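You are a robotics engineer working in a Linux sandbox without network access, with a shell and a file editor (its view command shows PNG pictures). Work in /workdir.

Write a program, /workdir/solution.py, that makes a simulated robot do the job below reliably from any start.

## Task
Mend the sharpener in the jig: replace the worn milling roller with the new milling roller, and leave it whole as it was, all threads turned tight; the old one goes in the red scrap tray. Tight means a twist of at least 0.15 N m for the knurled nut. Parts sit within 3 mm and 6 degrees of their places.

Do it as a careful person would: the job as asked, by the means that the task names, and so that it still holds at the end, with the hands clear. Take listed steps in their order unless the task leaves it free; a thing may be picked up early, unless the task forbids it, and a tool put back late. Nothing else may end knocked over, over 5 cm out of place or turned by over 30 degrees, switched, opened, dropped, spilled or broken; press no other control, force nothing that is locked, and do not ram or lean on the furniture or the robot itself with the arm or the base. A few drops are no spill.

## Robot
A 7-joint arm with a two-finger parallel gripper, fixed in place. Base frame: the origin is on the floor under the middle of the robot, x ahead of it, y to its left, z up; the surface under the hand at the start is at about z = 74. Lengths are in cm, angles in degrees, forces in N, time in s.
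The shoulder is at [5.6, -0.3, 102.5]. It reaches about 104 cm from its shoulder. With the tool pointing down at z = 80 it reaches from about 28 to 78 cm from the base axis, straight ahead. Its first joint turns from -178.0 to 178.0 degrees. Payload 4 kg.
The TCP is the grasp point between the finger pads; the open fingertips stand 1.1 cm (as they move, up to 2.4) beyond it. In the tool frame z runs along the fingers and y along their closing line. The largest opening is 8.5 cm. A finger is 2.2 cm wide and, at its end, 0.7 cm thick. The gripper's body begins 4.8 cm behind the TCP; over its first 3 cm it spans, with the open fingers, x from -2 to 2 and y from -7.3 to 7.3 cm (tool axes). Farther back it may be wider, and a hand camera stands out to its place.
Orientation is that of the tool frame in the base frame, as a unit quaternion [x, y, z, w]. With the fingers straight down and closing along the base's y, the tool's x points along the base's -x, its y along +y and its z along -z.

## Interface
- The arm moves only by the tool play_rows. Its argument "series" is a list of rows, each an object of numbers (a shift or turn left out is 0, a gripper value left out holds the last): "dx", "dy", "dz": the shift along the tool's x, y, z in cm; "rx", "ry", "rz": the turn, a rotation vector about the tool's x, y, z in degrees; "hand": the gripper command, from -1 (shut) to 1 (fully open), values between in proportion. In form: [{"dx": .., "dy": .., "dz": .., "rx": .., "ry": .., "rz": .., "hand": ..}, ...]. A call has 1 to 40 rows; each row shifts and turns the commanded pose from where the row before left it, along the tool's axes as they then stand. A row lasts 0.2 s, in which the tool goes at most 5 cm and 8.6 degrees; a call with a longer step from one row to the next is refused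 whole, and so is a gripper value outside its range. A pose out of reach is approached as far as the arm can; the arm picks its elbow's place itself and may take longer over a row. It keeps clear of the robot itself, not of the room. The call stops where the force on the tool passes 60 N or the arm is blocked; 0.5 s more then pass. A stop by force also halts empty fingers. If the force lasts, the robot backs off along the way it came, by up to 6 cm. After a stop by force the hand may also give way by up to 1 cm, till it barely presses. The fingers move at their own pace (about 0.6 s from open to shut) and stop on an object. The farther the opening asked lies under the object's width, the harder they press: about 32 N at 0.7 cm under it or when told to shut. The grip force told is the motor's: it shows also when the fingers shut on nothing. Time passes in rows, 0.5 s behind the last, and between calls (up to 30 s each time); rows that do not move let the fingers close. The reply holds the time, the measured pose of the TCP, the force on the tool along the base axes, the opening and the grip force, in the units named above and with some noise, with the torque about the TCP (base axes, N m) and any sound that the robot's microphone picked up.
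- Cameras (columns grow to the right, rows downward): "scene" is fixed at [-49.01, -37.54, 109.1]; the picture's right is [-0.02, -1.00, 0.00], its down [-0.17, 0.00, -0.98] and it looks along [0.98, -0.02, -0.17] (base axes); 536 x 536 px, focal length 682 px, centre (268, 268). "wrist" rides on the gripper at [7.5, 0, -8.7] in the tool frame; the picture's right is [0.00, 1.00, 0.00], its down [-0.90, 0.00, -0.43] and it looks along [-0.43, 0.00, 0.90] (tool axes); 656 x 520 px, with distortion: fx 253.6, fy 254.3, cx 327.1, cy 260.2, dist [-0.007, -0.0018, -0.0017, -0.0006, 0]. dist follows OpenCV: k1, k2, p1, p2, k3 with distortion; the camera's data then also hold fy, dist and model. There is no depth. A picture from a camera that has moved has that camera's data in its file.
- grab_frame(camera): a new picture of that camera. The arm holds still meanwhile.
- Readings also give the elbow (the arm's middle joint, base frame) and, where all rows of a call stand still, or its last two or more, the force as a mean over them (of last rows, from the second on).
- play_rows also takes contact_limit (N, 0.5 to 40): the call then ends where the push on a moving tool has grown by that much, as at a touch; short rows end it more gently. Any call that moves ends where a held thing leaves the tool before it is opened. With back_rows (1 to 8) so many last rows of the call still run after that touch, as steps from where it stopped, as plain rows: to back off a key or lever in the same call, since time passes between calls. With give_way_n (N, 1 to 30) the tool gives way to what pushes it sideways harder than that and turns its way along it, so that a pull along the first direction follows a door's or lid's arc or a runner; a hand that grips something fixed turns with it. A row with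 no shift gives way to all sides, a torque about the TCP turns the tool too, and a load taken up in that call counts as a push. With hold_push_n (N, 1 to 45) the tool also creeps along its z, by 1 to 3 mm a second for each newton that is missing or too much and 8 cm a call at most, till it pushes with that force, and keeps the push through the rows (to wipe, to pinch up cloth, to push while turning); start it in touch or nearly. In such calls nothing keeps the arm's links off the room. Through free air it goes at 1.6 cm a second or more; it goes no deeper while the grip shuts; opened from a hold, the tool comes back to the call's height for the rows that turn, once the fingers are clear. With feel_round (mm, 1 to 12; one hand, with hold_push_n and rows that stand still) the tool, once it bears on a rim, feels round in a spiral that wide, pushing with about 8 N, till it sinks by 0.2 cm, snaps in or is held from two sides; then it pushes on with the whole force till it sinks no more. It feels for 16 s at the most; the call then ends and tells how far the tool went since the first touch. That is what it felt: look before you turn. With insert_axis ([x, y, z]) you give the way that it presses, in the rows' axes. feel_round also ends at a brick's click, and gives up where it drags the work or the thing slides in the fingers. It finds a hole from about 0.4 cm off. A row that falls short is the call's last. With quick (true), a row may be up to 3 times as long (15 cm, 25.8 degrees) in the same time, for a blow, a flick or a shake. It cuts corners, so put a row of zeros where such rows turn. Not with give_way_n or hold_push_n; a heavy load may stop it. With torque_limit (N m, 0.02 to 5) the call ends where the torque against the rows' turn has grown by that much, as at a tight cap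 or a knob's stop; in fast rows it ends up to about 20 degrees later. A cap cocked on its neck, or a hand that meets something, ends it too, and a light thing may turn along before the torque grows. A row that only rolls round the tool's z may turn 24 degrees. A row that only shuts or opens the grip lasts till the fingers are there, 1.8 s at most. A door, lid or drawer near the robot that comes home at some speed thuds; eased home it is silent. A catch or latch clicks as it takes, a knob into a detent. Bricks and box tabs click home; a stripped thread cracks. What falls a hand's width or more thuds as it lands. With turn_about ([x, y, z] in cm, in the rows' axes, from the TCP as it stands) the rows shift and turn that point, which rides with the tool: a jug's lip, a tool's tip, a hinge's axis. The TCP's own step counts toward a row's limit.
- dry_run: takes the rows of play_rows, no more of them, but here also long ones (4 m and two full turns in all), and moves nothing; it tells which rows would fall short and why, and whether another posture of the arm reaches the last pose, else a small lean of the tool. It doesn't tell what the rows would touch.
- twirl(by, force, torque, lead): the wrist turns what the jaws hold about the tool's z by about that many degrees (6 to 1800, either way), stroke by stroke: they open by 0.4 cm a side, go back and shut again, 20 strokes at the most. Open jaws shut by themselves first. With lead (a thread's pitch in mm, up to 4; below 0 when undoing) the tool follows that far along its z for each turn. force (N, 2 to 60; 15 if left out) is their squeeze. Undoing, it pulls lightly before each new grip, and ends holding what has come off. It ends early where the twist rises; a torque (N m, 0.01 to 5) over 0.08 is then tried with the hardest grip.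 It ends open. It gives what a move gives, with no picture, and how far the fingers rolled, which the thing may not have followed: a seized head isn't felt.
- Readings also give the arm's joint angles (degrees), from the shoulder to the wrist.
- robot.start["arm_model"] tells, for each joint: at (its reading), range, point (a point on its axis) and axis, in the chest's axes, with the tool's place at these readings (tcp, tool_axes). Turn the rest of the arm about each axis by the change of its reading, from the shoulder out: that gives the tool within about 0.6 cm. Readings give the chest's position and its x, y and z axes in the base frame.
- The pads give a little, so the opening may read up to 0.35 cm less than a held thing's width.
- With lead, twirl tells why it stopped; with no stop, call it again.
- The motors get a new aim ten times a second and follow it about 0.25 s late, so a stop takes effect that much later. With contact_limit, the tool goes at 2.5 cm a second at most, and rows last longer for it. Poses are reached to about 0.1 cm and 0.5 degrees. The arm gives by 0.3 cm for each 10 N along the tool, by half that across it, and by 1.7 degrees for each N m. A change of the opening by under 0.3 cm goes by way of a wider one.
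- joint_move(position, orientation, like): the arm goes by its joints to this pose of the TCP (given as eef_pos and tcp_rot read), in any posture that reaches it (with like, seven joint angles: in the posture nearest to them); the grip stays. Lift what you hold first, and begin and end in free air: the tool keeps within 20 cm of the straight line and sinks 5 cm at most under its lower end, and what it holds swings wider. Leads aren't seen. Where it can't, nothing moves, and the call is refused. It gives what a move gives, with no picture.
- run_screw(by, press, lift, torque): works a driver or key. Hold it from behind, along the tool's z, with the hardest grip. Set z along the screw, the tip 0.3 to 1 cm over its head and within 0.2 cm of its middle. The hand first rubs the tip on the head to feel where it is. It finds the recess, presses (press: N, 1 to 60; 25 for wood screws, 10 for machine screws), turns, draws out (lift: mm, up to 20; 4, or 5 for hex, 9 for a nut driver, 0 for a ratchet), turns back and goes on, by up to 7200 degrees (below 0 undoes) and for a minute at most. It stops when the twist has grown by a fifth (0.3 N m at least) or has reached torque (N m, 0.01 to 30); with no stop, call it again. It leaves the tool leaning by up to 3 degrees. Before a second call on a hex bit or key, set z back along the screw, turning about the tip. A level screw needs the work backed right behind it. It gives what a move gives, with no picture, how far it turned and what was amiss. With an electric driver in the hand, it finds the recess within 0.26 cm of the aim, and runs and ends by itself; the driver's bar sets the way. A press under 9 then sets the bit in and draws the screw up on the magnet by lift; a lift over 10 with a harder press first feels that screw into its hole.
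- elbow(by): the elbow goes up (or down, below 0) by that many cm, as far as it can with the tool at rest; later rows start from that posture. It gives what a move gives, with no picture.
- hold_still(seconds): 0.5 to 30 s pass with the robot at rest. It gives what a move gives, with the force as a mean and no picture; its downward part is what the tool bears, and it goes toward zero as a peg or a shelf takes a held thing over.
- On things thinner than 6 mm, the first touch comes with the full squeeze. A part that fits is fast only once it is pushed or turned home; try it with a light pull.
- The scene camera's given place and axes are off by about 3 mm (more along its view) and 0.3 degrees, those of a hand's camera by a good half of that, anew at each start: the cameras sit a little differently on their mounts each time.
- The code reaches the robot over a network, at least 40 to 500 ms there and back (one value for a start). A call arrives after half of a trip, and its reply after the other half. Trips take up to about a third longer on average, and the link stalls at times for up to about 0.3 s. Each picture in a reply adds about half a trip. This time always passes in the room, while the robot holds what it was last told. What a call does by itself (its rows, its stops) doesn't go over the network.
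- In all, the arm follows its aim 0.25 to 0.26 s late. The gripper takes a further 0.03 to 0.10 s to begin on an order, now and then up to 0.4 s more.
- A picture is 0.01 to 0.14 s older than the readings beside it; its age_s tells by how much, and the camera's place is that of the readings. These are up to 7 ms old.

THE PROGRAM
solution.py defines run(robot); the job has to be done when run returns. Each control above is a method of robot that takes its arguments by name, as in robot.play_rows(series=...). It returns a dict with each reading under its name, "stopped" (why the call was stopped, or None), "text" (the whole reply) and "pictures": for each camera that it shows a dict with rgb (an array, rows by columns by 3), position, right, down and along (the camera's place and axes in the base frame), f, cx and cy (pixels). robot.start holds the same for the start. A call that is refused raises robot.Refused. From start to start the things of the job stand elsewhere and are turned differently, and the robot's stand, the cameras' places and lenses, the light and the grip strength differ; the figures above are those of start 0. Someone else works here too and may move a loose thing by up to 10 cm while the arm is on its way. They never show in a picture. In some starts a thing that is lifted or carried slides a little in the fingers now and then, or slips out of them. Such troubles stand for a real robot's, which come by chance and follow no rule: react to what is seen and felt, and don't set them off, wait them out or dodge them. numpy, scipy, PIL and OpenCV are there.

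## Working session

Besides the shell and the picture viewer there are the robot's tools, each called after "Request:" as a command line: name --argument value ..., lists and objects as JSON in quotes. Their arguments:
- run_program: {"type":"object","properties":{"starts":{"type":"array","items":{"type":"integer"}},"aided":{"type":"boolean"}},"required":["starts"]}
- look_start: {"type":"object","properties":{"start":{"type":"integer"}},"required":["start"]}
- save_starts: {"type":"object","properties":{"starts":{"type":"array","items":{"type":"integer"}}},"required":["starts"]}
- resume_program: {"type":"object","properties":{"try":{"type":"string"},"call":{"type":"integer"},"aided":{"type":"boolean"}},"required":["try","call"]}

Start 0 reads:
time_s: 0.0
eef_pos: [19.01, -37.82, 114.27]
tcp_rot: [0.0, 1.0, 0.0, 0.0]
force: [-0.6, -0.8, -0.4]
torque: [0.04, -0.01, 0.0]
width: 8.53
grasp_force: 0.1
joint angles: [-49.6, 12.1, 28.5, 76.2, -5.7, 93.1, -102.8]
elbow: [11.4, -7.47, 143.74]
chest position: [0.01, -0.01, 102.47]
chest axes: [[1.0, 0.0002, 0.0], [-0.0002, 1.0, 0.0], [0.0, 0.0, 1.0]]
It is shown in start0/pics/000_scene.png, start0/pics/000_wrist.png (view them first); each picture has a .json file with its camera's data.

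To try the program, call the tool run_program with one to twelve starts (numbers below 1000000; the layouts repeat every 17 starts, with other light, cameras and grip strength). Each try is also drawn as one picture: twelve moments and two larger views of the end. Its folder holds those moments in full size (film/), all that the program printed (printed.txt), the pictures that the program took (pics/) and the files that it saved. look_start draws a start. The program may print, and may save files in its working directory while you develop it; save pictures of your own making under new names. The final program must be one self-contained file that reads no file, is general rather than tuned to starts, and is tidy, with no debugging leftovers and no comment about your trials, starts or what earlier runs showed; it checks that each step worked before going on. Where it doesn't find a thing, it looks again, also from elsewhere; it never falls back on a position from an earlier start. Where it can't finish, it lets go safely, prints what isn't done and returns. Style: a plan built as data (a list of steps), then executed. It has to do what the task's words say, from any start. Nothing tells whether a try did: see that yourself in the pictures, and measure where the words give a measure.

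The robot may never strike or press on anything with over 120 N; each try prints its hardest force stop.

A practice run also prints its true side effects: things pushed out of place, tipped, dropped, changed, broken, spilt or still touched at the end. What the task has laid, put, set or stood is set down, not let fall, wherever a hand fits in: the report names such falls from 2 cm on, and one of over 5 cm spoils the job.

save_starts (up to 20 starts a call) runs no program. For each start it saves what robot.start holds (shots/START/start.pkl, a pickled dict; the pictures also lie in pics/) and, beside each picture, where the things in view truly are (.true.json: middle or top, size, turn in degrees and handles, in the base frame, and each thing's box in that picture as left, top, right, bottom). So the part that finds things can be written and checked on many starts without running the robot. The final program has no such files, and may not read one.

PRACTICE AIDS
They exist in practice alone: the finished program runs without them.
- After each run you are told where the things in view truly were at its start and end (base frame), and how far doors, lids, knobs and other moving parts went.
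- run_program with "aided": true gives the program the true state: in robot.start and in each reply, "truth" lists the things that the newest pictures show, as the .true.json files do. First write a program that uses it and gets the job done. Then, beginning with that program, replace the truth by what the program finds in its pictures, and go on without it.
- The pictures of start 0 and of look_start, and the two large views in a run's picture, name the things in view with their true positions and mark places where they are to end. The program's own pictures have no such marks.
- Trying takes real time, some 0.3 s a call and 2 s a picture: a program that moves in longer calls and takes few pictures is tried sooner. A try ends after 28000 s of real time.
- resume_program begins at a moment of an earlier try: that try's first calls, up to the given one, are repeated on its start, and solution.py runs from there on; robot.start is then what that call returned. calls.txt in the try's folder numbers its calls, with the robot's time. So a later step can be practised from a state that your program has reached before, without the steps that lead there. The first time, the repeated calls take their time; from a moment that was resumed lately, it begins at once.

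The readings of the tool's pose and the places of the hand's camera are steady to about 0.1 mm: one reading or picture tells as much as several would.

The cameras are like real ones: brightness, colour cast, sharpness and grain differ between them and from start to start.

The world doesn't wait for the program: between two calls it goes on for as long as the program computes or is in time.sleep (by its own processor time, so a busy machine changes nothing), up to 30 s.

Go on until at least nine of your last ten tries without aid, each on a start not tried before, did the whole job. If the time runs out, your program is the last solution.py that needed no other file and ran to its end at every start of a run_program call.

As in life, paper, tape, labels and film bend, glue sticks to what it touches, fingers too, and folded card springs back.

```bash
cd /workdir; ls -laR . | head -50; cat start0/pics/*.json; nproc; free -g; python3 -c "import cv2, scipy, numpy; print(cv2.__version__, scipy.__version__, numpy.__version__)"
```

```text
.:
total 16
drwxr-xr-x  4 agent agent 4096 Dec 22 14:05 .
drwxr-xr-x 22 root  root  4096 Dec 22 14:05 ..
drwxr-xr-x  2 agent agent 4096 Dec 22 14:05 pics
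drwxr-xr-x  3 agent agent 4096 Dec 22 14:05 start0

./pics:
total 8
drwxr-xr-x 2 agent agent 4096 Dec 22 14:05 .
drwxr-xr-x 4 agent agent 4096 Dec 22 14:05 ..

./start0:
total 12
drwxr-xr-x 3 agent agent 4096 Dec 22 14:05 .
drwxr-xr-x 4 agent agent 4096 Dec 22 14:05 ..
drwxr-xr-x 2 agent agent 4096 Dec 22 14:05 pics

./start0/pics:
total 788
drwxr-xr-x 2 agent agent   4096 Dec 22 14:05 .
drwxr-xr-x 3 agent agent   4096 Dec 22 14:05 ..
-rw-r--r-- 1 agent agent    198 Jan  1  1970 000_scene.json
-rw-r--r-- 1 agent agent 374687 Jan  1  1970 000_scene.png
-rw-r--r-- 1 agent agent    274 Jan  1  1970 000_wrist.json
-rw-r--r-- 1 agent agent 412582 Jan  1  1970 000_wrist.png
{"position": [-49.01, -37.54, 109.1], "right": [-0.0205, -0.9998, 0.0], "down": [-0.1734, 0.0036, -0.9848], "along": [0.9846, -0.0202, -0.1735], "f": 682.3, "cx": 268.0, "cy": 268.0, "age_s": 0.073}{"position": [11.47, -37.81, 123.05], "right": [0.0004, 1.0, -0.0013], "down": [0.9027, 0.0003, 0.4303], "along": [0.4303, -0.0014, -0.9027], "f": 253.6, "cx": 327.1, "cy": 260.2, "fy": 254.3, "dist": [-0.007, -0.0018, -0.0017, -0.0006, 0], "model": "radial", "age_s": 0.03}2
               total        used        free      shared  buff/cache   available
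Mem:               3           0           3           0           0           3
Swap:              0           0           0
4.12.0 1.16.1 2.3.5
```

View /workdir/start0/pics/000_scene.png

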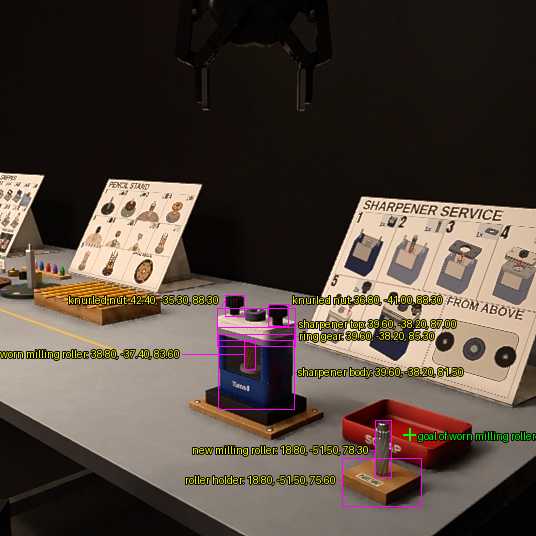

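View /workdir/start0/pics/000_wrist.png

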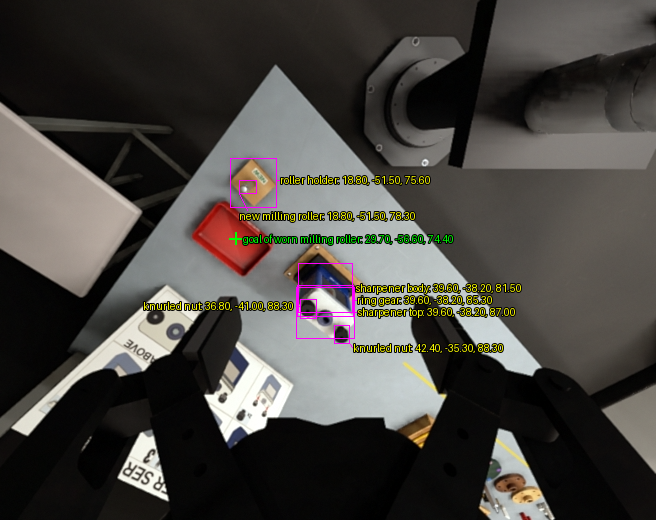

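Request:
save_starts --starts '[0,1,2,3,4,5,6,7,8,9,10,11,12,13,14,15,16]'

```text
shots/0: start.pkl, pics/000_scene.true.json, pics/000_wrist.true.json
shots/1: start.pkl, pics/000_scene.true.json, pics/000_wrist.true.json
shots/2: start.pkl, pics/000_scene.true.json, pics/000_wrist.true.json
shots/3: start.pkl, pics/000_scene.true.json, pics/000_wrist.true.json
shots/4: start.pkl, pics/000_scene.true.json, pics/000_wrist.true.json
shots/5: start.pkl, pics/000_scene.true.json, pics/000_wrist.true.json
shots/6: start.pkl, pics/000_scene.true.json, pics/000_wrist.true.json
shots/7: start.pkl, pics/000_scene.true.json, pics/000_wrist.true.json
shots/8: start.pkl, pics/000_scene.true.json, pics/000_wrist.true.json
shots/9: start.pkl, pics/000_scene.true.json, pics/000_wrist.true.json
shots/10: start.pkl, pics/000_scene.true.json, pics/000_wrist.true.json
shots/11: start.pkl, pics/000_scene.true.json, pics/000_wrist.true.json
shots/12: start.pkl, pics/000_scene.true.json, pics/000_wrist.true.json
shots/13: start.pkl, pics/000_scene.true.json, pics/000_wrist.true.json
shots/14: start.pkl, pics/000_scene.true.json, pics/000_wrist.true.json
shots/15: start.pkl, pics/000_scene.true.json, pics/000_wrist.true.json
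shots/16: start.pkl, pics/000_scene.true.json, pics/000_wrist.true.json
```

```bash
cd /workdir; ls -R shots/0; cat shots/0/pics/000_scene.true.json; echo; cat shots/0/pics/000_wrist.true.json; python3 -c "
import pickle,pprint
d=pickle.load(open('shots/0/start.pkl','rb'))
for k,v in d.items():
    if k=='pictures':
        for c,p in v.items(): print(c,{a:(b if a!='rgb' else b.shape) for a,b in p.items()})
    else: print(k, ':', v)
"
```

```text
shots/0:
pics
start.pkl

shots/0/pics:
000_scene.json
000_scene.png
000_scene.true.json
000_wrist.json
000_wrist.png
000_wrist.true.json
{"time_s": 0.0, "things": [{"name": "new milling roller", "centre": [18.8, -51.5, 78.3], "size": [1.4, 1.4, 5.8], "yaw": -140.0, "tilt": 0, "foot_top_z": [75.4, 81.2], "box": [375, 420, 391, 477]}, {"name": "ring gear", "centre": [39.6, -38.2, 85.3], "size": [9.8, 5.8, 0.8], "yaw": -135.0, "tilt": 0, "foot_top_z": [84.9, 85.7], "box": [217, 327, 295, 346]}, {"name": "sharpener top", "centre": [39.6, -38.2, 87.0], "size": [9.8, 5.8, 2.6], "yaw": -135.0, "tilt": 0, "foot_top_z": [85.7, 88.3], "box": [217, 308, 295, 340]}, {"name": "knurled nut", "centre": [42.4, -35.3, 88.3], "size": [2.6, 2.5, 2.4], "yaw": -135.0, "tilt": 0, "foot_top_z": [87.1, 89.5], "box": [225, 295, 244, 316]}, {"name": "knurled nut", "centre": [36.8, -41.0, 88.3], "size": [2.6, 2.5, 2.4], "yaw": -135.0, "tilt": 0, "foot_top_z": [87.1, 89.5], "box": [268, 304, 288, 326]}, {"name": "worn milling roller", "centre": [38.8, -37.4, 83.6], "size": [1.4, 1.4, 5.8], "yaw": -135.0, "tilt": 0, "foot_top_z": [80.7, 86.5], "box": [244, 341, 255, 369]}, {"name": "red scrap tray", "top": [29.7, -56.6, 74.4], "size": [12.4, 9.4], "yaw": -135.0}, {"name": "sharpener body", "centre": [39.6, -38.2, 81.5], "size": [9.6, 5.4, 13.3], "yaw": -135.0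, "tilt": 0, "foot_top_z": [74.9, 88.2], "box": [218, 334, 294, 409]}, {"name": "roller holder", "centre": [18.8, -51.5, 75.6], "size": [6.0, 6.0, 3.2], "yaw": -140.0, "tilt": 0, "foot_top_z": [74.0, 77.2], "box": [342, 458, 421, 506]}]}
{"time_s": 0.0, "things": [{"name": "new milling roller", "centre": [18.8, -51.5, 78.3], "size": [1.4, 1.4, 5.8], "yaw": -140.0, "tilt": 0, "foot_top_z": [75.4, 81.2], "box": [239, 180, 256, 193]}, {"name": "ring gear", "centre": [39.6, -38.2, 85.3], "size": [9.8, 5.8, 0.8], "yaw": -135.0, "tilt": 0, "foot_top_z": [84.9, 85.7], "box": [297, 285, 353, 316]}, {"name": "sharpener top", "centre": [39.6, -38.2, 87.0], "size": [9.8, 5.8, 2.6], "yaw": -135.0, "tilt": 0, "foot_top_z": [85.7, 88.3], "box": [296, 287, 354, 338]}, {"name": "knurled nut", "centre": [42.4, -35.3, 88.3], "size": [2.6, 2.5, 2.4], "yaw": -135.0, "tilt": 0, "foot_top_z": [87.1, 89.5], "box": [334, 325, 349, 343]}, {"name": "knurled nut", "centre": [36.8, -41.0, 88.3], "size": [2.6, 2.5, 2.4], "yaw": -135.0, "tilt": 0, "foot_top_z": [87.1, 89.5], "box": [300, 299, 316, 318]}, {"name": "worn milling roller", "centre": [38.8, -37.4, 83.6], "size": [1.4, 1.4, 5.8], "yaw": -135.0, "tilt": 0, "foot_top_z": [80.7, 86.5]}, {"name": "red scrap tray", "top": [29.7, -56.6, 74.4], "size": [12.4, 9.4], "yaw": -135.0}, {"name": "sharpener body", "centre": [39.6, -38.2, 81.5], "size": [9.6, 5.4, 13.3], "yaw": -135.0, "tilt": 0, "foot_top_z": [74.9, 88.2], "box": [298, 263, 352, 312]}, {"name": "roller holder", "centre": [18.8, -51.5, 75.6], "size": [6.0, 6.0, 3.2], "yaw": -140.0, "tilt": 0, "foot_top_z": [74.0, 77.2], "box": [230, 158, 276, 207]}]}stopped : None
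text : time_s: 0.0
eef_pos: [19.01, -37.82, 114.27]
tcp_rot: [0.0, 1.0, 0.0, 0.0]
force: [-0.6, -0.8, -0.4]
torque: [0.04, -0.01, 0.0]
width: 8.53
grasp_force: 0.1
joint angles: [-49.6, 12.1, 28.5, 76.2, -5.7, 93.1, -102.8]
elbow: [11.4, -7.47, 143.74]
chest position: [0.01, -0.01, 102.47]
chest axes: [[1.0, 0.0002, 0.0], [-0.0002, 1.0, 0.0], [0.0, 0.0, 1.0]]
time_s : 0.0
eef_pos : [19.01, -37.82, 114.27]
tcp_rot : [0.0, 1.0, 0.0, 0.0]
force : [-0.6, -0.8, -0.4]
torque : [0.04, -0.01, 0.0]
width : 8.53
grasp_force : 0.1
joint angles : [-49.6, 12.1, 28.5, 76.2, -5.7, 93.1, -102.8]
elbow : [11.4, -7.47, 143.74]
chest position : [0.01, -0.01, 102.47]
chest axes : [[1.0, 0.0002, 0.0], [-0.0002, 1.0, 0.0], [0.0, 0.0, 1.0]]
scene {'position': array([-49.01, -37.54, 109.1 ]), 'right': array([-0.0205, -0.9998,  0.    ]), 'down': array([-0.1734,  0.0036, -0.9848]), 'along': array([ 0.9846, -0.0202, -0.1735]), 'f': 682.3, 'cx': 268.0, 'cy': 268.0, 'age_s': 0.073, 'rgb': (536, 536, 3)}
wrist {'position': array([ 11.47, -37.81, 123.05]), 'right': array([ 4.0e-04,  1.0e+00, -1.3e-03]), 'down': array([9.027e-01, 3.000e-04, 4.303e-01]), 'along': array([ 0.4303, -0.0014, -0.9027]), 'f': 253.6, 'cx': 327.1, 'cy': 260.2, 'fy': 254.3, 'dist': array([-0.007 , -0.0018, -0.0017, -0.0006,  0.    ]), 'model': 'radial', 'age_s': 0.03, 'rgb': (520, 656, 3)}
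arm_model : {'at': [-49.64, 12.07, 28.47, 76.21, -5.74, 93.09, -102.75], 'range': [[-175.0, 175.0], [-126.0, 126.0], [-175.0, 175.0], [2.0, 145.0], [-175.0, 175.0], [-117.0, 117.0], [-175.0, 175.0]], 'point': [[6.0, 0.0, -12.84], [5.59, -0.35, 0.0], [7.95, -4.11, 20.57], [11.42, -7.33, 41.08], [16.63, -27.49, 42.15], [18.98, -37.81, 42.73], [19.0, -37.81, 25.99]], 'axis': [[0.0, 0.0, 1.0], [0.762, 0.6475, 0.0], [-0.1354, 0.1594, -0.9779], [0.9717, 0.214, -0.0997], [-0.2201, 0.974, -0.0545], [0.9754, 0.2204, 0.0001], [-0.0002, 0.0006, 1.0]], 'slides': [False, False, False, False, False, False, False], 'tcp': [19.0, -37.82, 11.78], 'tool_axes': [[-1.0, 0.0003, -0.0002], [0.0003, 1.0, -0.0006], [0.0002, -0.0006, -1.0]]}
```

```bash
cd /workdir; python3 -c "
import pickle,json,numpy as np
from PIL import Image
for s in range(17):
    d=pickle.load(open(f'shots/{s}/start.pkl','rb'))
    print(s,d['eef_pos'],d['tcp_rot'],d['joint angles'],d['chest position'],d['pictures']['scene']['position'],d['pictures']['scene']['f'],d['pictures']['wrist']['f'],d['pictures']['wrist']['rgb'].shape)
    seen={}
    for c in ('scene','wrist'):
        for t in json.load(open(f'shots/{s}/pics/000_{c}.true.json'))['things']:
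            seen.setdefault((t['name'],tuple(t.get('centre',t.get('top')))),[t['size'],t['yaw'],[]])[2].append(c[0]+('+' if 'box' in t else '-'))
    for k,v in sorted(seen.items()): print('    ',k,v)
"
python3 -c "
from PIL import Image
import pickle
for c,(w,h) in (('scene',(536,536)),('wrist',(656,520))):
  for part in range(2):
    M=Image.new('RGB',(w*3,h*3))
    for i,s in enumerate(range(part*9,min(17,part*9+9))):
        d=pickle.load(open(f'/workdir/shots/{s}/start.pkl','rb'))
        M.paste(Image.fromarray(d['pictures'][c]['rgb']),(i%3*w,i//3*h))
    M.save(f'/tmp/m_{c}{part}.png')
d=pickle.load(open(f'/workdir/shots/0/start.pkl','rb'))
Image.fromarray(d['pictures']['scene']['rgb']).crop((180,180,536,520)).resize((1424,1360),Image.LANCZOS).save('/tmp/a.png')
"
```

```text
0 [19.01, -37.82, 114.27] [0.0, 1.0, 0.0, 0.0] [-49.6, 12.1, 28.5, 76.2, -5.7, 93.1, -102.8] [0.01, -0.01, 102.47] [-49.01 -37.54 109.1 ] 682.3 253.6 (520, 656, 3)
     ('knurled nut', (36.8, -41.0, 88.3)) [[2.6, 2.5, 2.4], -135.0, ['s+', 'w+']]
     ('knurled nut', (42.4, -35.3, 88.3)) [[2.6, 2.5, 2.4], -135.0, ['s+', 'w+']]
     ('new milling roller', (18.8, -51.5, 78.3)) [[1.4, 1.4, 5.8], -140.0, ['s+', 'w+']]
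     ('red scrap tray', (29.7, -56.6, 74.4)) [[12.4, 9.4], -135.0, ['s-', 'w-']]
     ('ring gear', (39.6, -38.2, 85.3)) [[9.8, 5.8, 0.8], -135.0, ['s+', 'w+']]
     ('roller holder', (18.8, -51.5, 75.6)) [[6.0, 6.0, 3.2], -140.0, ['s+', 'w+']]
     ('sharpener body', (39.6, -38.2, 81.5)) [[9.6, 5.4, 13.3], -135.0, ['s+', 'w+']]
     ('sharpener top', (39.6, -38.2, 87.0)) [[9.8, 5.8, 2.6], -135.0, ['s+', 'w+']]
     ('worn milling roller', (38.8, -37.4, 83.6)) [[1.4, 1.4, 5.8], -135.0, ['s+', 'w-']]
1 [47.02, -10.74, 110.28] [0.0, 1.0, 0.0, 0.0] [6.8, 15.9, 30.2, 79.0, -7.9, 87.2, -157.3] [-0.01, 0.01, 102.47] [-43.48 -30.65 108.44] 625.0 253.6 (520, 656, 3)
     ('knurled nut', (40.3, -44.5, 88.3)) [[2.6, 2.5, 2.4], -135.0, ['s+', 'w+']]
     ('knurled nut', (46.0, -38.9, 88.3)) [[2.6, 2.5, 2.4], -135.0, ['s+', 'w+']]
     ('new milling roller', (23.8, -54.3, 78.3)) [[1.4, 1.4, 5.8], -102.0, ['s+', 'w+']]
     ('red scrap tray', (33.2, -60.1, 74.4)) [[12.4, 9.4], -135.0, ['s-', 'w-']]
     ('ring gear', (43.1, -41.7, 85.3)) [[9.8, 5.8, 0.8], -135.0, ['s+', 'w+']]
     ('sharpener body', (43.1, -41.7, 81.5)) [[9.6, 5.4, 13.3], -135.0, ['s+', 'w+']]
     ('sharpener top', (43.1, -41.7, 87.0)) [[9.8, 5.8, 2.6], -135.0, ['s+', 'w+']]
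     ('worn milling roller', (42.4, -40.9, 83.6)) [[1.4, 1.4, 5.8], -135.0, ['s+', 'w+']]
2 [9.89, -36.3, 111.43] [0.0, 1.0, 0.0, 0.0] [-83.7, 7.0, 0.4, 86.4, -0.1, 86.6, -95.9] [0.01, -0.0, 102.48] [ 32.64  68.57 114.4 ] 736.3 253.6 (520, 656, 3)
     ('knurled nut', (40.3, -51.6, 88.3)) [[2.6, 2.5, 2.4], -135.0, ['s+', 'w+']]
     ('knurled nut', (46.0, -46.0, 88.3)) [[2.6, 2.5, 2.4], -135.0, ['s+', 'w+']]
     ('new milling roller', (24.7, -48.4, 78.3)) [[1.4, 1.4, 5.8], -110.0, ['s+', 'w+']]
     ('red scrap tray', (33.2, -67.2, 74.4)) [[12.4, 9.4], -135.0, ['s-', 'w-']]
     ('ring gear', (43.1, -48.8, 85.3)) [[9.8, 5.8, 0.8], -135.0, ['s+', 'w+']]
     ('roller holder', (24.7, -48.4, 75.6)) [[6.0, 6.0, 3.2], -110.0, ['s+', 'w+']]
     ('sharpener top', (43.1, -48.8, 87.0)) [[9.8, 5.8, 2.6], -135.0, ['s+', 'w+']]
     ('worn milling roller', (42.4, -48.0, 83.6)) [[1.4, 1.4, 5.8], -135.0, ['s+', 'w+']]
3 [16.94, -33.56, 110.63] [0.0, 1.0, 0.0, 0.0] [-72.2, 5.5, 0.0, 89.6, 0.0, 84.9, -107.8] [0.01, 0.01, 102.48] [-57.8  -42.95 125.79] 736.3 253.6 (520, 656, 3)
     ('knurled nut', (29.7, -48.1, 88.3)) [[2.6, 2.5, 2.4], -135.0, ['s+', 'w+']]
     ('knurled nut', (35.4, -42.4, 88.3)) [[2.6, 2.5, 2.4], -135.0, ['s+', 'w+']]
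     ('new milling roller', (11.3, -47.1, 78.3)) [[1.4, 1.4, 5.8], -135.0, ['s+', 'w+']]
     ('red scrap tray', (22.6, -63.6, 74.4)) [[12.4, 9.4], -135.0, ['s-', 'w-']]
     ('ring gear', (32.5, -45.2, 85.3)) [[9.8, 5.8, 0.8], -135.0, ['s+', 'w+']]
     ('roller holder', (11.3, -47.1, 75.6)) [[6.0, 6.0, 3.2], -135.0, ['s+', 'w+']]
     ('sharpener body', (32.5, -45.2, 81.5)) [[9.6, 5.4, 13.3], -135.0, ['s+', 'w+']]
     ('sharpener top', (32.5, -45.2, 87.0)) [[9.8, 5.8, 2.6], -135.0, ['s+', 'w+']]
     ('worn milling roller', (31.8, -44.5, 83.6)) [[1.4, 1.4, 5.8], -135.0, ['s+', 'w+']]
4 [-0.64, -37.64, 110.31] [0.0, 1.0, 0.0, 0.0] [-100.2, 9.4, 0.1, 85.6, -0.1, 85.0, -79.7] [-0.0, -0.01, 102.48] [ 42.43  72.57 132.68] 736.3 253.6 (520, 656, 3)
     ('knurled nut', (36.8, -55.1, 88.3)) [[2.6, 2.5, 2.4], -135.0, ['s+', 'w+']]
     ('knurled nut', (42.4, -49.5, 88.3)) [[2.6, 2.5, 2.4], -135.0, ['s+', 'w+']]
     ('new milling roller', (22.7, -56.8, 78.3)) [[1.4, 1.4, 5.8], -100.0, ['s+', 'w-']]
     ('red scrap tray', (29.7, -70.7, 74.4)) [[12.4, 9.4], -135.0, ['s-', 'w-']]
     ('ring gear', (39.6, -52.3, 85.3)) [[9.8, 5.8, 0.8], -135.0, ['s+', 'w+']]
     ('sharpener top', (39.6, -52.3, 87.0)) [[9.8, 5.8, 2.6], -135.0, ['s+', 'w+']]
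     ('worn milling roller', (38.8, -51.5, 83.6)) [[1.4, 1.4, 5.8], -135.0, ['s+', 'w+']]
5 [28.26, -24.83, 113.81] [0.0, 1.0, 0.0, 0.0] [-46.6, 2.5, 1.8, 87.0, -0.1, 90.4, -131.6] [0.01, 0.01, 102.47] [ 43.81  33.06 123.54] 512.7 253.6 (520, 656, 3)
     ('knurled nut', (40.3, -44.5, 88.3)) [[2.6, 2.5, 2.4], -135.0, ['s+', 'w+']]
     ('knurled nut', (46.0, -38.9, 88.3)) [[2.6, 2.5, 2.4], -135.0, ['s+', 'w+']]
     ('new milling roller', (27.7, -49.2, 78.3)) [[1.4, 1.4, 5.8], -126.0, ['s+', 'w+']]
     ('red scrap tray', (33.2, -60.1, 74.4)) [[12.4, 9.4], -135.0, ['s-', 'w-']]
     ('ring gear', (43.1, -41.7, 85.3)) [[9.8, 5.8, 0.8], -135.0, ['s+', 'w+']]
     ('sharpener body', (43.1, -41.7, 81.5)) [[9.6, 5.4, 13.3], -135.0, ['s+', 'w+']]
     ('sharpener top', (43.1, -41.7, 87.0)) [[9.8, 5.8, 2.6], -135.0, ['s+', 'w+']]
     ('worn milling roller', (42.4, -40.9, 83.6)) [[1.4, 1.4, 5.8], -135.0, ['s+', 'w+']]
6 [3.0, -37.51, 113.33] [0.0, 1.0, 0.0, 0.0] [-94.8, 8.5, 0.0, 81.2, 0.0, 90.3, -85.2] [-0.01, -0.01, 102.5] [ 53.68  33.69 115.96] 481.2 253.6 (520, 656, 3)
     ('knurled nut', (47.4, -51.6, 88.3)) [[2.6, 2.5, 2.4], -135.0, ['s+', 'w+']]
     ('knurled nut', (53.0, -46.0, 88.3)) [[2.6, 2.5, 2.4], -135.0, ['s+', 'w+']]
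     ('new milling roller', (32.2, -56.9, 78.3)) [[1.4, 1.4, 5.8], -170.0, ['s+', 'w+']]
     ('red scrap tray', (40.3, -67.2, 74.4)) [[12.4, 9.4], -135.0, ['s-', 'w-']]
     ('ring gear', (50.2, -48.8, 85.3)) [[9.8, 5.8, 0.8], -135.0, ['s+', 'w+']]
     ('sharpener top', (50.2, -48.8, 87.0)) [[9.8, 5.8, 2.6], -135.0, ['s+', 'w+']]
     ('worn milling roller', (49.4, -48.0, 83.6)) [[1.4, 1.4, 5.8], -135.0, ['s+', 'w+']]
7 [25.83, -38.02, 109.22] [0.0, 1.0, 0.0, 0.0] [-46.3, 16.2, 22.9, 79.7, -6.3, 85.3, -111.2] [0.01, 0.01, 102.48] [ 56.27  27.41 107.43] 566.8 253.6 (520, 656, 3)
     ('knurled nut', (47.4, -51.6, 88.3)) [[2.6, 2.5, 2.4], -135.0, ['s+', 'w+']]
     ('knurled nut', (53.0, -46.0, 88.3)) [[2.6, 2.5, 2.4], -135.0, ['s+', 'w+']]
     ('new milling roller', (31.2, -59.5, 78.3)) [[1.4, 1.4, 5.8], -104.0, ['s+', 'w+']]
     ('red scrap tray', (40.3, -67.2, 74.4)) [[12.4, 9.4], -135.0, ['s-', 'w-']]
     ('ring gear', (50.2, -48.8, 85.3)) [[9.8, 5.8, 0.8], -135.0, ['s+', 'w+']]
     ('roller holder', (31.2, -59.5, 75.6)) [[6.0, 6.0, 3.2], -104.0, ['s+', 'w+']]
     ('sharpener body', (50.2, -48.8, 81.5)) [[9.6, 5.4, 13.3], -135.0, ['s+', 'w+']]
     ('sharpener top', (50.2, -48.8, 87.0)) [[9.8, 5.8, 2.6], -135.0, ['s+', 'w+']]
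     ('worn milling roller', (49.4, -48.0, 83.6)) [[1.4, 1.4, 5.8], -135.0, ['s+', 'w+']]
8 [-2.7, -45.89, 104.89] [0.0, 1.0, 0.0, 0.001] [-89.7, 22.2, 17.1, 78.8, -6.6, 80.0, -73.2] [-0.0, 0.02, 102.48] [ 12.93  19.68 124.51] 736.3 253.6 (520, 656, 3)
     ('knurled nut', (33.2, -58.7, 88.3)) [[2.6, 2.5, 2.4], -135.0, ['s+', 'w+']]
     ('knurled nut', (38.9, -53.0, 88.3)) [[2.6, 2.5, 2.4], -135.0, ['s+', 'w-']]
     ('new milling roller', (17.6, -52.5, 78.3)) [[1.4, 1.4, 5.8], -133.0, ['s+', 'w+']]
     ('red scrap tray', (26.2, -74.2, 74.4)) [[12.4, 9.4], -135.0, ['s-', 'w-']]
     ('ring gear', (36.1, -55.9, 85.3)) [[9.8, 5.8, 0.8], -135.0, ['s+', 'w+']]
     ('roller holder', (17.6, -52.5, 75.6)) [[6.0, 6.0, 3.2], -133.0, ['s+', 'w+']]
     ('sharpener top', (36.1, -55.9, 87.0)) [[9.8, 5.8, 2.6], -135.0, ['s+', 'w+']]
     ('worn milling roller', (35.3, -55.1, 83.6)) [[1.4, 1.4, 5.8], -135.0, ['s+', 'w+']]
9 [0.02, -37.62, 106.52] [0.0, 1.0, 0.0, 0.0] [-98.2, 10.0, 1.2, 91.8, -0.2, 78.2, -80.5] [-0.01, -0.0, 102.48] [-88.02 -61.89 119.1 ] 736.3 253.6 (520, 656, 3)
     ('knurled nut', (36.8, -55.2, 88.3)) [[2.6, 2.5, 2.4], -135.0, ['s+', 'w+']]
     ('knurled nut', (42.4, -49.5, 88.3)) [[2.6, 2.5, 2.4], -135.0, ['s+', 'w-']]
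     ('new milling roller', (22.4, -53.0, 78.3)) [[1.4, 1.4, 5.8], -112.0, ['s+', 'w+']]
     ('red scrap tray', (29.7, -70.7, 74.4)) [[12.4, 9.4], -135.0, ['s-', 'w-']]
     ('ring gear', (39.6, -52.3, 85.3)) [[9.8, 5.8, 0.8], -135.0, ['s+', 'w+']]
     ('roller holder', (22.4, -53.0, 75.6)) [[6.0, 6.0, 3.2], -112.0, ['s+', 'w+']]
     ('sharpener top', (39.6, -52.3, 87.0)) [[9.8, 5.8, 2.6], -135.0, ['s+', 'w+']]
     ('worn milling roller', (38.8, -51.5, 83.6)) [[1.4, 1.4, 5.8], -135.0, ['s+', 'w+']]
10 [45.34, -29.91, 106.11] [-0.001, 1.0, -0.001, 0.0] [-25.5, 25.9, 19.8, 71.2, -8.5, 84.3, -135.6] [0.03, 0.01, 102.47] [ 45.8   69.1  118.81] 736.3 253.6 (520, 656, 3)
     ('knurled nut', (40.3, -51.6, 88.3)) [[2.6, 2.5, 2.4], -135.0, ['s+', 'w+']]
     ('knurled nut', (46.0, -46.0, 88.3)) [[2.6, 2.5, 2.4], -135.0, ['s+', 'w+']]
     ('new milling roller', (29.0, -43.1, 78.3)) [[1.4, 1.4, 5.8], -112.0, ['s+', 'w+']]
     ('red scrap tray', (33.2, -67.2, 74.4)) [[12.4, 9.4], -135.0, ['s-', 'w-']]
     ('ring gear', (43.1, -48.8, 85.3)) [[9.8, 5.8, 0.8], -135.0, ['s+', 'w+']]
     ('roller holder', (29.0, -43.1, 75.6)) [[6.0, 6.0, 3.2], -112.0, ['s+', 'w+']]
     ('sharpener body', (43.1, -48.8, 81.5)) [[9.6, 5.4, 13.3], -135.0, ['s+', 'w+']]
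     ('sharpener top', (43.1, -48.8, 87.0)) [[9.8, 5.8, 2.6], -135.0, ['s+', 'w+']]
     ('worn milling roller', (42.4, -48.0, 83.6)) [[1.4, 1.4, 5.8], -135.0, ['s+', 'w+']]
11 [24.79, -28.33, 111.2] [0.0, 1.0, 0.0, 0.0] [-54.0, 3.5, 2.8, 90.7, -0.2, 85.8, -123.1] [0.01, 0.02, 102.48] [-84.67 -35.95 116.63] 736.3 253.6 (520, 656, 3)
     ('knurled nut', (36.8, -48.1, 88.3)) [[2.6, 2.5, 2.4], -135.0, ['s+', 'w+']]
     ('knurled nut', (42.4, -42.4, 88.3)) [[2.6, 2.5, 2.4], -135.0, ['s+', 'w+']]
     ('new milling roller', (25.2, -47.2, 78.3)) [[1.4, 1.4, 5.8], -106.0, ['s+', 'w+']]
     ('red scrap tray', (29.7, -63.6, 74.4)) [[12.4, 9.4], -135.0, ['s-', 'w-']]
     ('ring gear', (39.6, -45.3, 85.3)) [[9.8, 5.8, 0.8], -135.0, ['s+', 'w+']]
     ('roller holder', (25.2, -47.2, 75.6)) [[6.0, 6.0, 3.2], -106.0, ['s+', 'w+']]
     ('sharpener body', (39.6, -45.3, 81.5)) [[9.6, 5.4, 13.3], -135.0, ['s+', 'w+']]
     ('sharpener top', (39.6, -45.3, 87.0)) [[9.8, 5.8, 2.6], -135.0, ['s+', 'w+']]
     ('worn milling roller', (38.8, -44.5, 83.6)) [[1.4, 1.4, 5.8], -135.0, ['s+', 'w+']]
12 [-4.17, -37.39, 106.13] [0.0, 1.0, 0.0, 0.0] [-105.3, 11.0, 0.2, 91.3, 0.0, 77.7, -74.5] [0.01, 0.0, 102.48] [ 42.14  61.28 113.51] 736.3 253.6 (520, 656, 3)
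     ('knurled nut', (33.2, -58.7, 88.3)) [[2.6, 2.5, 2.4], -135.0, ['s+', 'w-']]
     ('knurled nut', (38.9, -53.0, 88.3)) [[2.6, 2.5, 2.4], -135.0, ['s+', 'w+']]
     ('new milling roller', (20.5, -57.4, 78.3)) [[1.4, 1.4, 5.8], -138.0, ['s+', 'w-']]
     ('red scrap tray', (26.2, -74.2, 74.4)) [[12.4, 9.4], -135.0, ['s-', 'w-']]
     ('ring gear', (36.1, -55.9, 85.3)) [[9.8, 5.8, 0.8], -135.0, ['s+', 'w+']]
     ('roller holder', (20.5, -57.4, 75.6)) [[6.0, 6.0, 3.2], -138.0, ['s+', 'w+']]
     ('sharpener top', (36.1, -55.9, 87.0)) [[9.8, 5.8, 2.6], -135.0, ['s+', 'w+']]
     ('worn milling roller', (35.3, -55.1, 83.6)) [[1.4, 1.4, 5.8], -135.0, ['s+', 'w+']]
13 [43.75, -19.07, 107.85] [0.0, 1.0, 0.0, 0.0] [0.6, 16.9, 38.2, 83.5, -10.4, 83.2, -142.4] [0.02, 0.02, 102.47] [-39.16 -50.88 115.17] 597.6 253.6 (520, 656, 3)
     ('knurled nut', (43.8, -55.2, 88.3)) [[2.6, 2.5, 2.4], -135.0, ['s+', 'w+']]
     ('knurled nut', (49.5, -49.5, 88.3)) [[2.6, 2.5, 2.4], -135.0, ['s+', 'w+']]
     ('new milling roller', (31.8, -53.4, 78.3)) [[1.4, 1.4, 5.8], -125.0, ['s+', 'w+']]
     ('red scrap tray', (36.8, -70.7, 74.4)) [[12.4, 9.4], -135.0, ['s-', 'w-']]
     ('ring gear', (46.7, -52.3, 85.3)) [[9.8, 5.8, 0.8], -135.0, ['s+', 'w+']]
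     ('sharpener body', (46.7, -52.3, 81.5)) [[9.6, 5.4, 13.3], -135.0, ['s+', 'w+']]
     ('sharpener top', (46.7, -52.3, 87.0)) [[9.8, 5.8, 2.6], -135.0, ['s+', 'w+']]
     ('worn milling roller', (45.9, -51.5, 83.6)) [[1.4, 1.4, 5.8], -135.0, ['s+', 'w+']]
14 [35.21, -29.57, 111.0] [0.0, 1.0, 0.0, 0.0] [-27.9, 14.2, 23.9, 79.2, -5.7, 87.8, -128.6] [-0.02, 0.02, 102.49] [-68.44 -21.35 145.72] 736.3 253.6 (520, 656, 3)
     ('knurled nut', (47.4, -44.5, 88.3)) [[2.6, 2.5, 2.4], -135.0, ['s+', 'w+']]
     ('knurled nut', (53.0, -38.9, 88.3)) [[2.6, 2.5, 2.4], -135.0, ['s+', 'w+']]
     ('new milling roller', (34.8, -36.4, 78.3)) [[1.4, 1.4, 5.8], -160.0, ['s+', 'w+']]
     ('red scrap tray', (40.3, -60.1, 74.4)) [[12.4, 9.4], -135.0, ['s-', 'w-']]
     ('ring gear', (50.2, -41.7, 85.3)) [[9.8, 5.8, 0.8], -135.0, ['s+', 'w+']]
     ('roller holder', (34.8, -36.4, 75.6)) [[6.0, 6.0, 3.2], -160.0, ['s+', 'w+']]
     ('sharpener body', (50.2, -41.7, 81.5)) [[9.6, 5.4, 13.3], -135.0, ['s+', 'w+']]
     ('sharpener top', (50.2, -41.7, 87.0)) [[9.8, 5.8, 2.6], -135.0, ['s+', 'w+']]
     ('worn milling roller', (49.4, -40.9, 83.6)) [[1.4, 1.4, 5.8], -135.0, ['s+', 'w+']]
15 [9.85, -36.31, 115.63] [0.0, 1.0, 0.0, 0.0] [-67.8, 6.8, 19.4, 79.2, -2.3, 94.3, -93.2] [-0.01, -0.01, 102.49] [ 33.68  49.86 136.85] 736.3 253.6 (520, 656, 3)
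     ('knurled nut', (33.2, -58.7, 88.3)) [[2.6, 2.5, 2.4], -135.0, ['s+', 'w-']]
     ('knurled nut', (38.9, -53.0, 88.3)) [[2.6, 2.5, 2.4], -135.0, ['s+', 'w+']]
     ('new milling roller', (19.5, -54.9, 78.3)) [[1.4, 1.4, 5.8], -146.0, ['s+', 'w+']]
     ('red scrap tray', (26.2, -74.2, 74.4)) [[12.4, 9.4], -135.0, ['s-', 'w-']]
     ('ring gear', (36.1, -55.9, 85.3)) [[9.8, 5.8, 0.8], -135.0, ['s+', 'w+']]
     ('sharpener top', (36.1, -55.9, 87.0)) [[9.8, 5.8, 2.6], -135.0, ['s+', 'w+']]
     ('worn milling roller', (35.3, -55.1, 83.6)) [[1.4, 1.4, 5.8], -135.0, ['s+', 'w-']]
16 [42.73, -17.02, 114.57] [0.0, 1.0, 0.0, 0.0] [-5.3, 12.7, 26.6, 74.7, -5.7, 93.9, -149.1] [-0.0, 0.02, 102.49] [ 46.41  65.74 142.77] 736.3 253.6 (520, 656, 3)
     ('knurled nut', (40.3, -58.7, 88.3)) [[2.6, 2.5, 2.4], -135.0, ['s+', 'w+']]
     ('knurled nut', (46.0, -53.0, 88.3)) [[2.6, 2.5, 2.4], -135.0, ['s+', 'w+']]
     ('new milling roller', (23.5, -54.7, 78.3)) [[1.4, 1.4, 5.8], -129.0, ['s+', 'w+']]
     ('red scrap tray', (33.2, -74.2, 74.4)) [[12.4, 9.4], -135.0, ['s-', 'w-']]
     ('ring gear', (43.1, -55.9, 85.3)) [[9.8, 5.8, 0.8], -135.0, ['s+', 'w+']]
     ('sharpener top', (43.1, -55.9, 87.0)) [[9.8, 5.8, 2.6], -135.0, ['s+', 'w+']]
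     ('worn milling roller', (42.4, -55.1, 83.6)) [[1.4, 1.4, 5.8], -135.0, ['s+', 'w+']]
```

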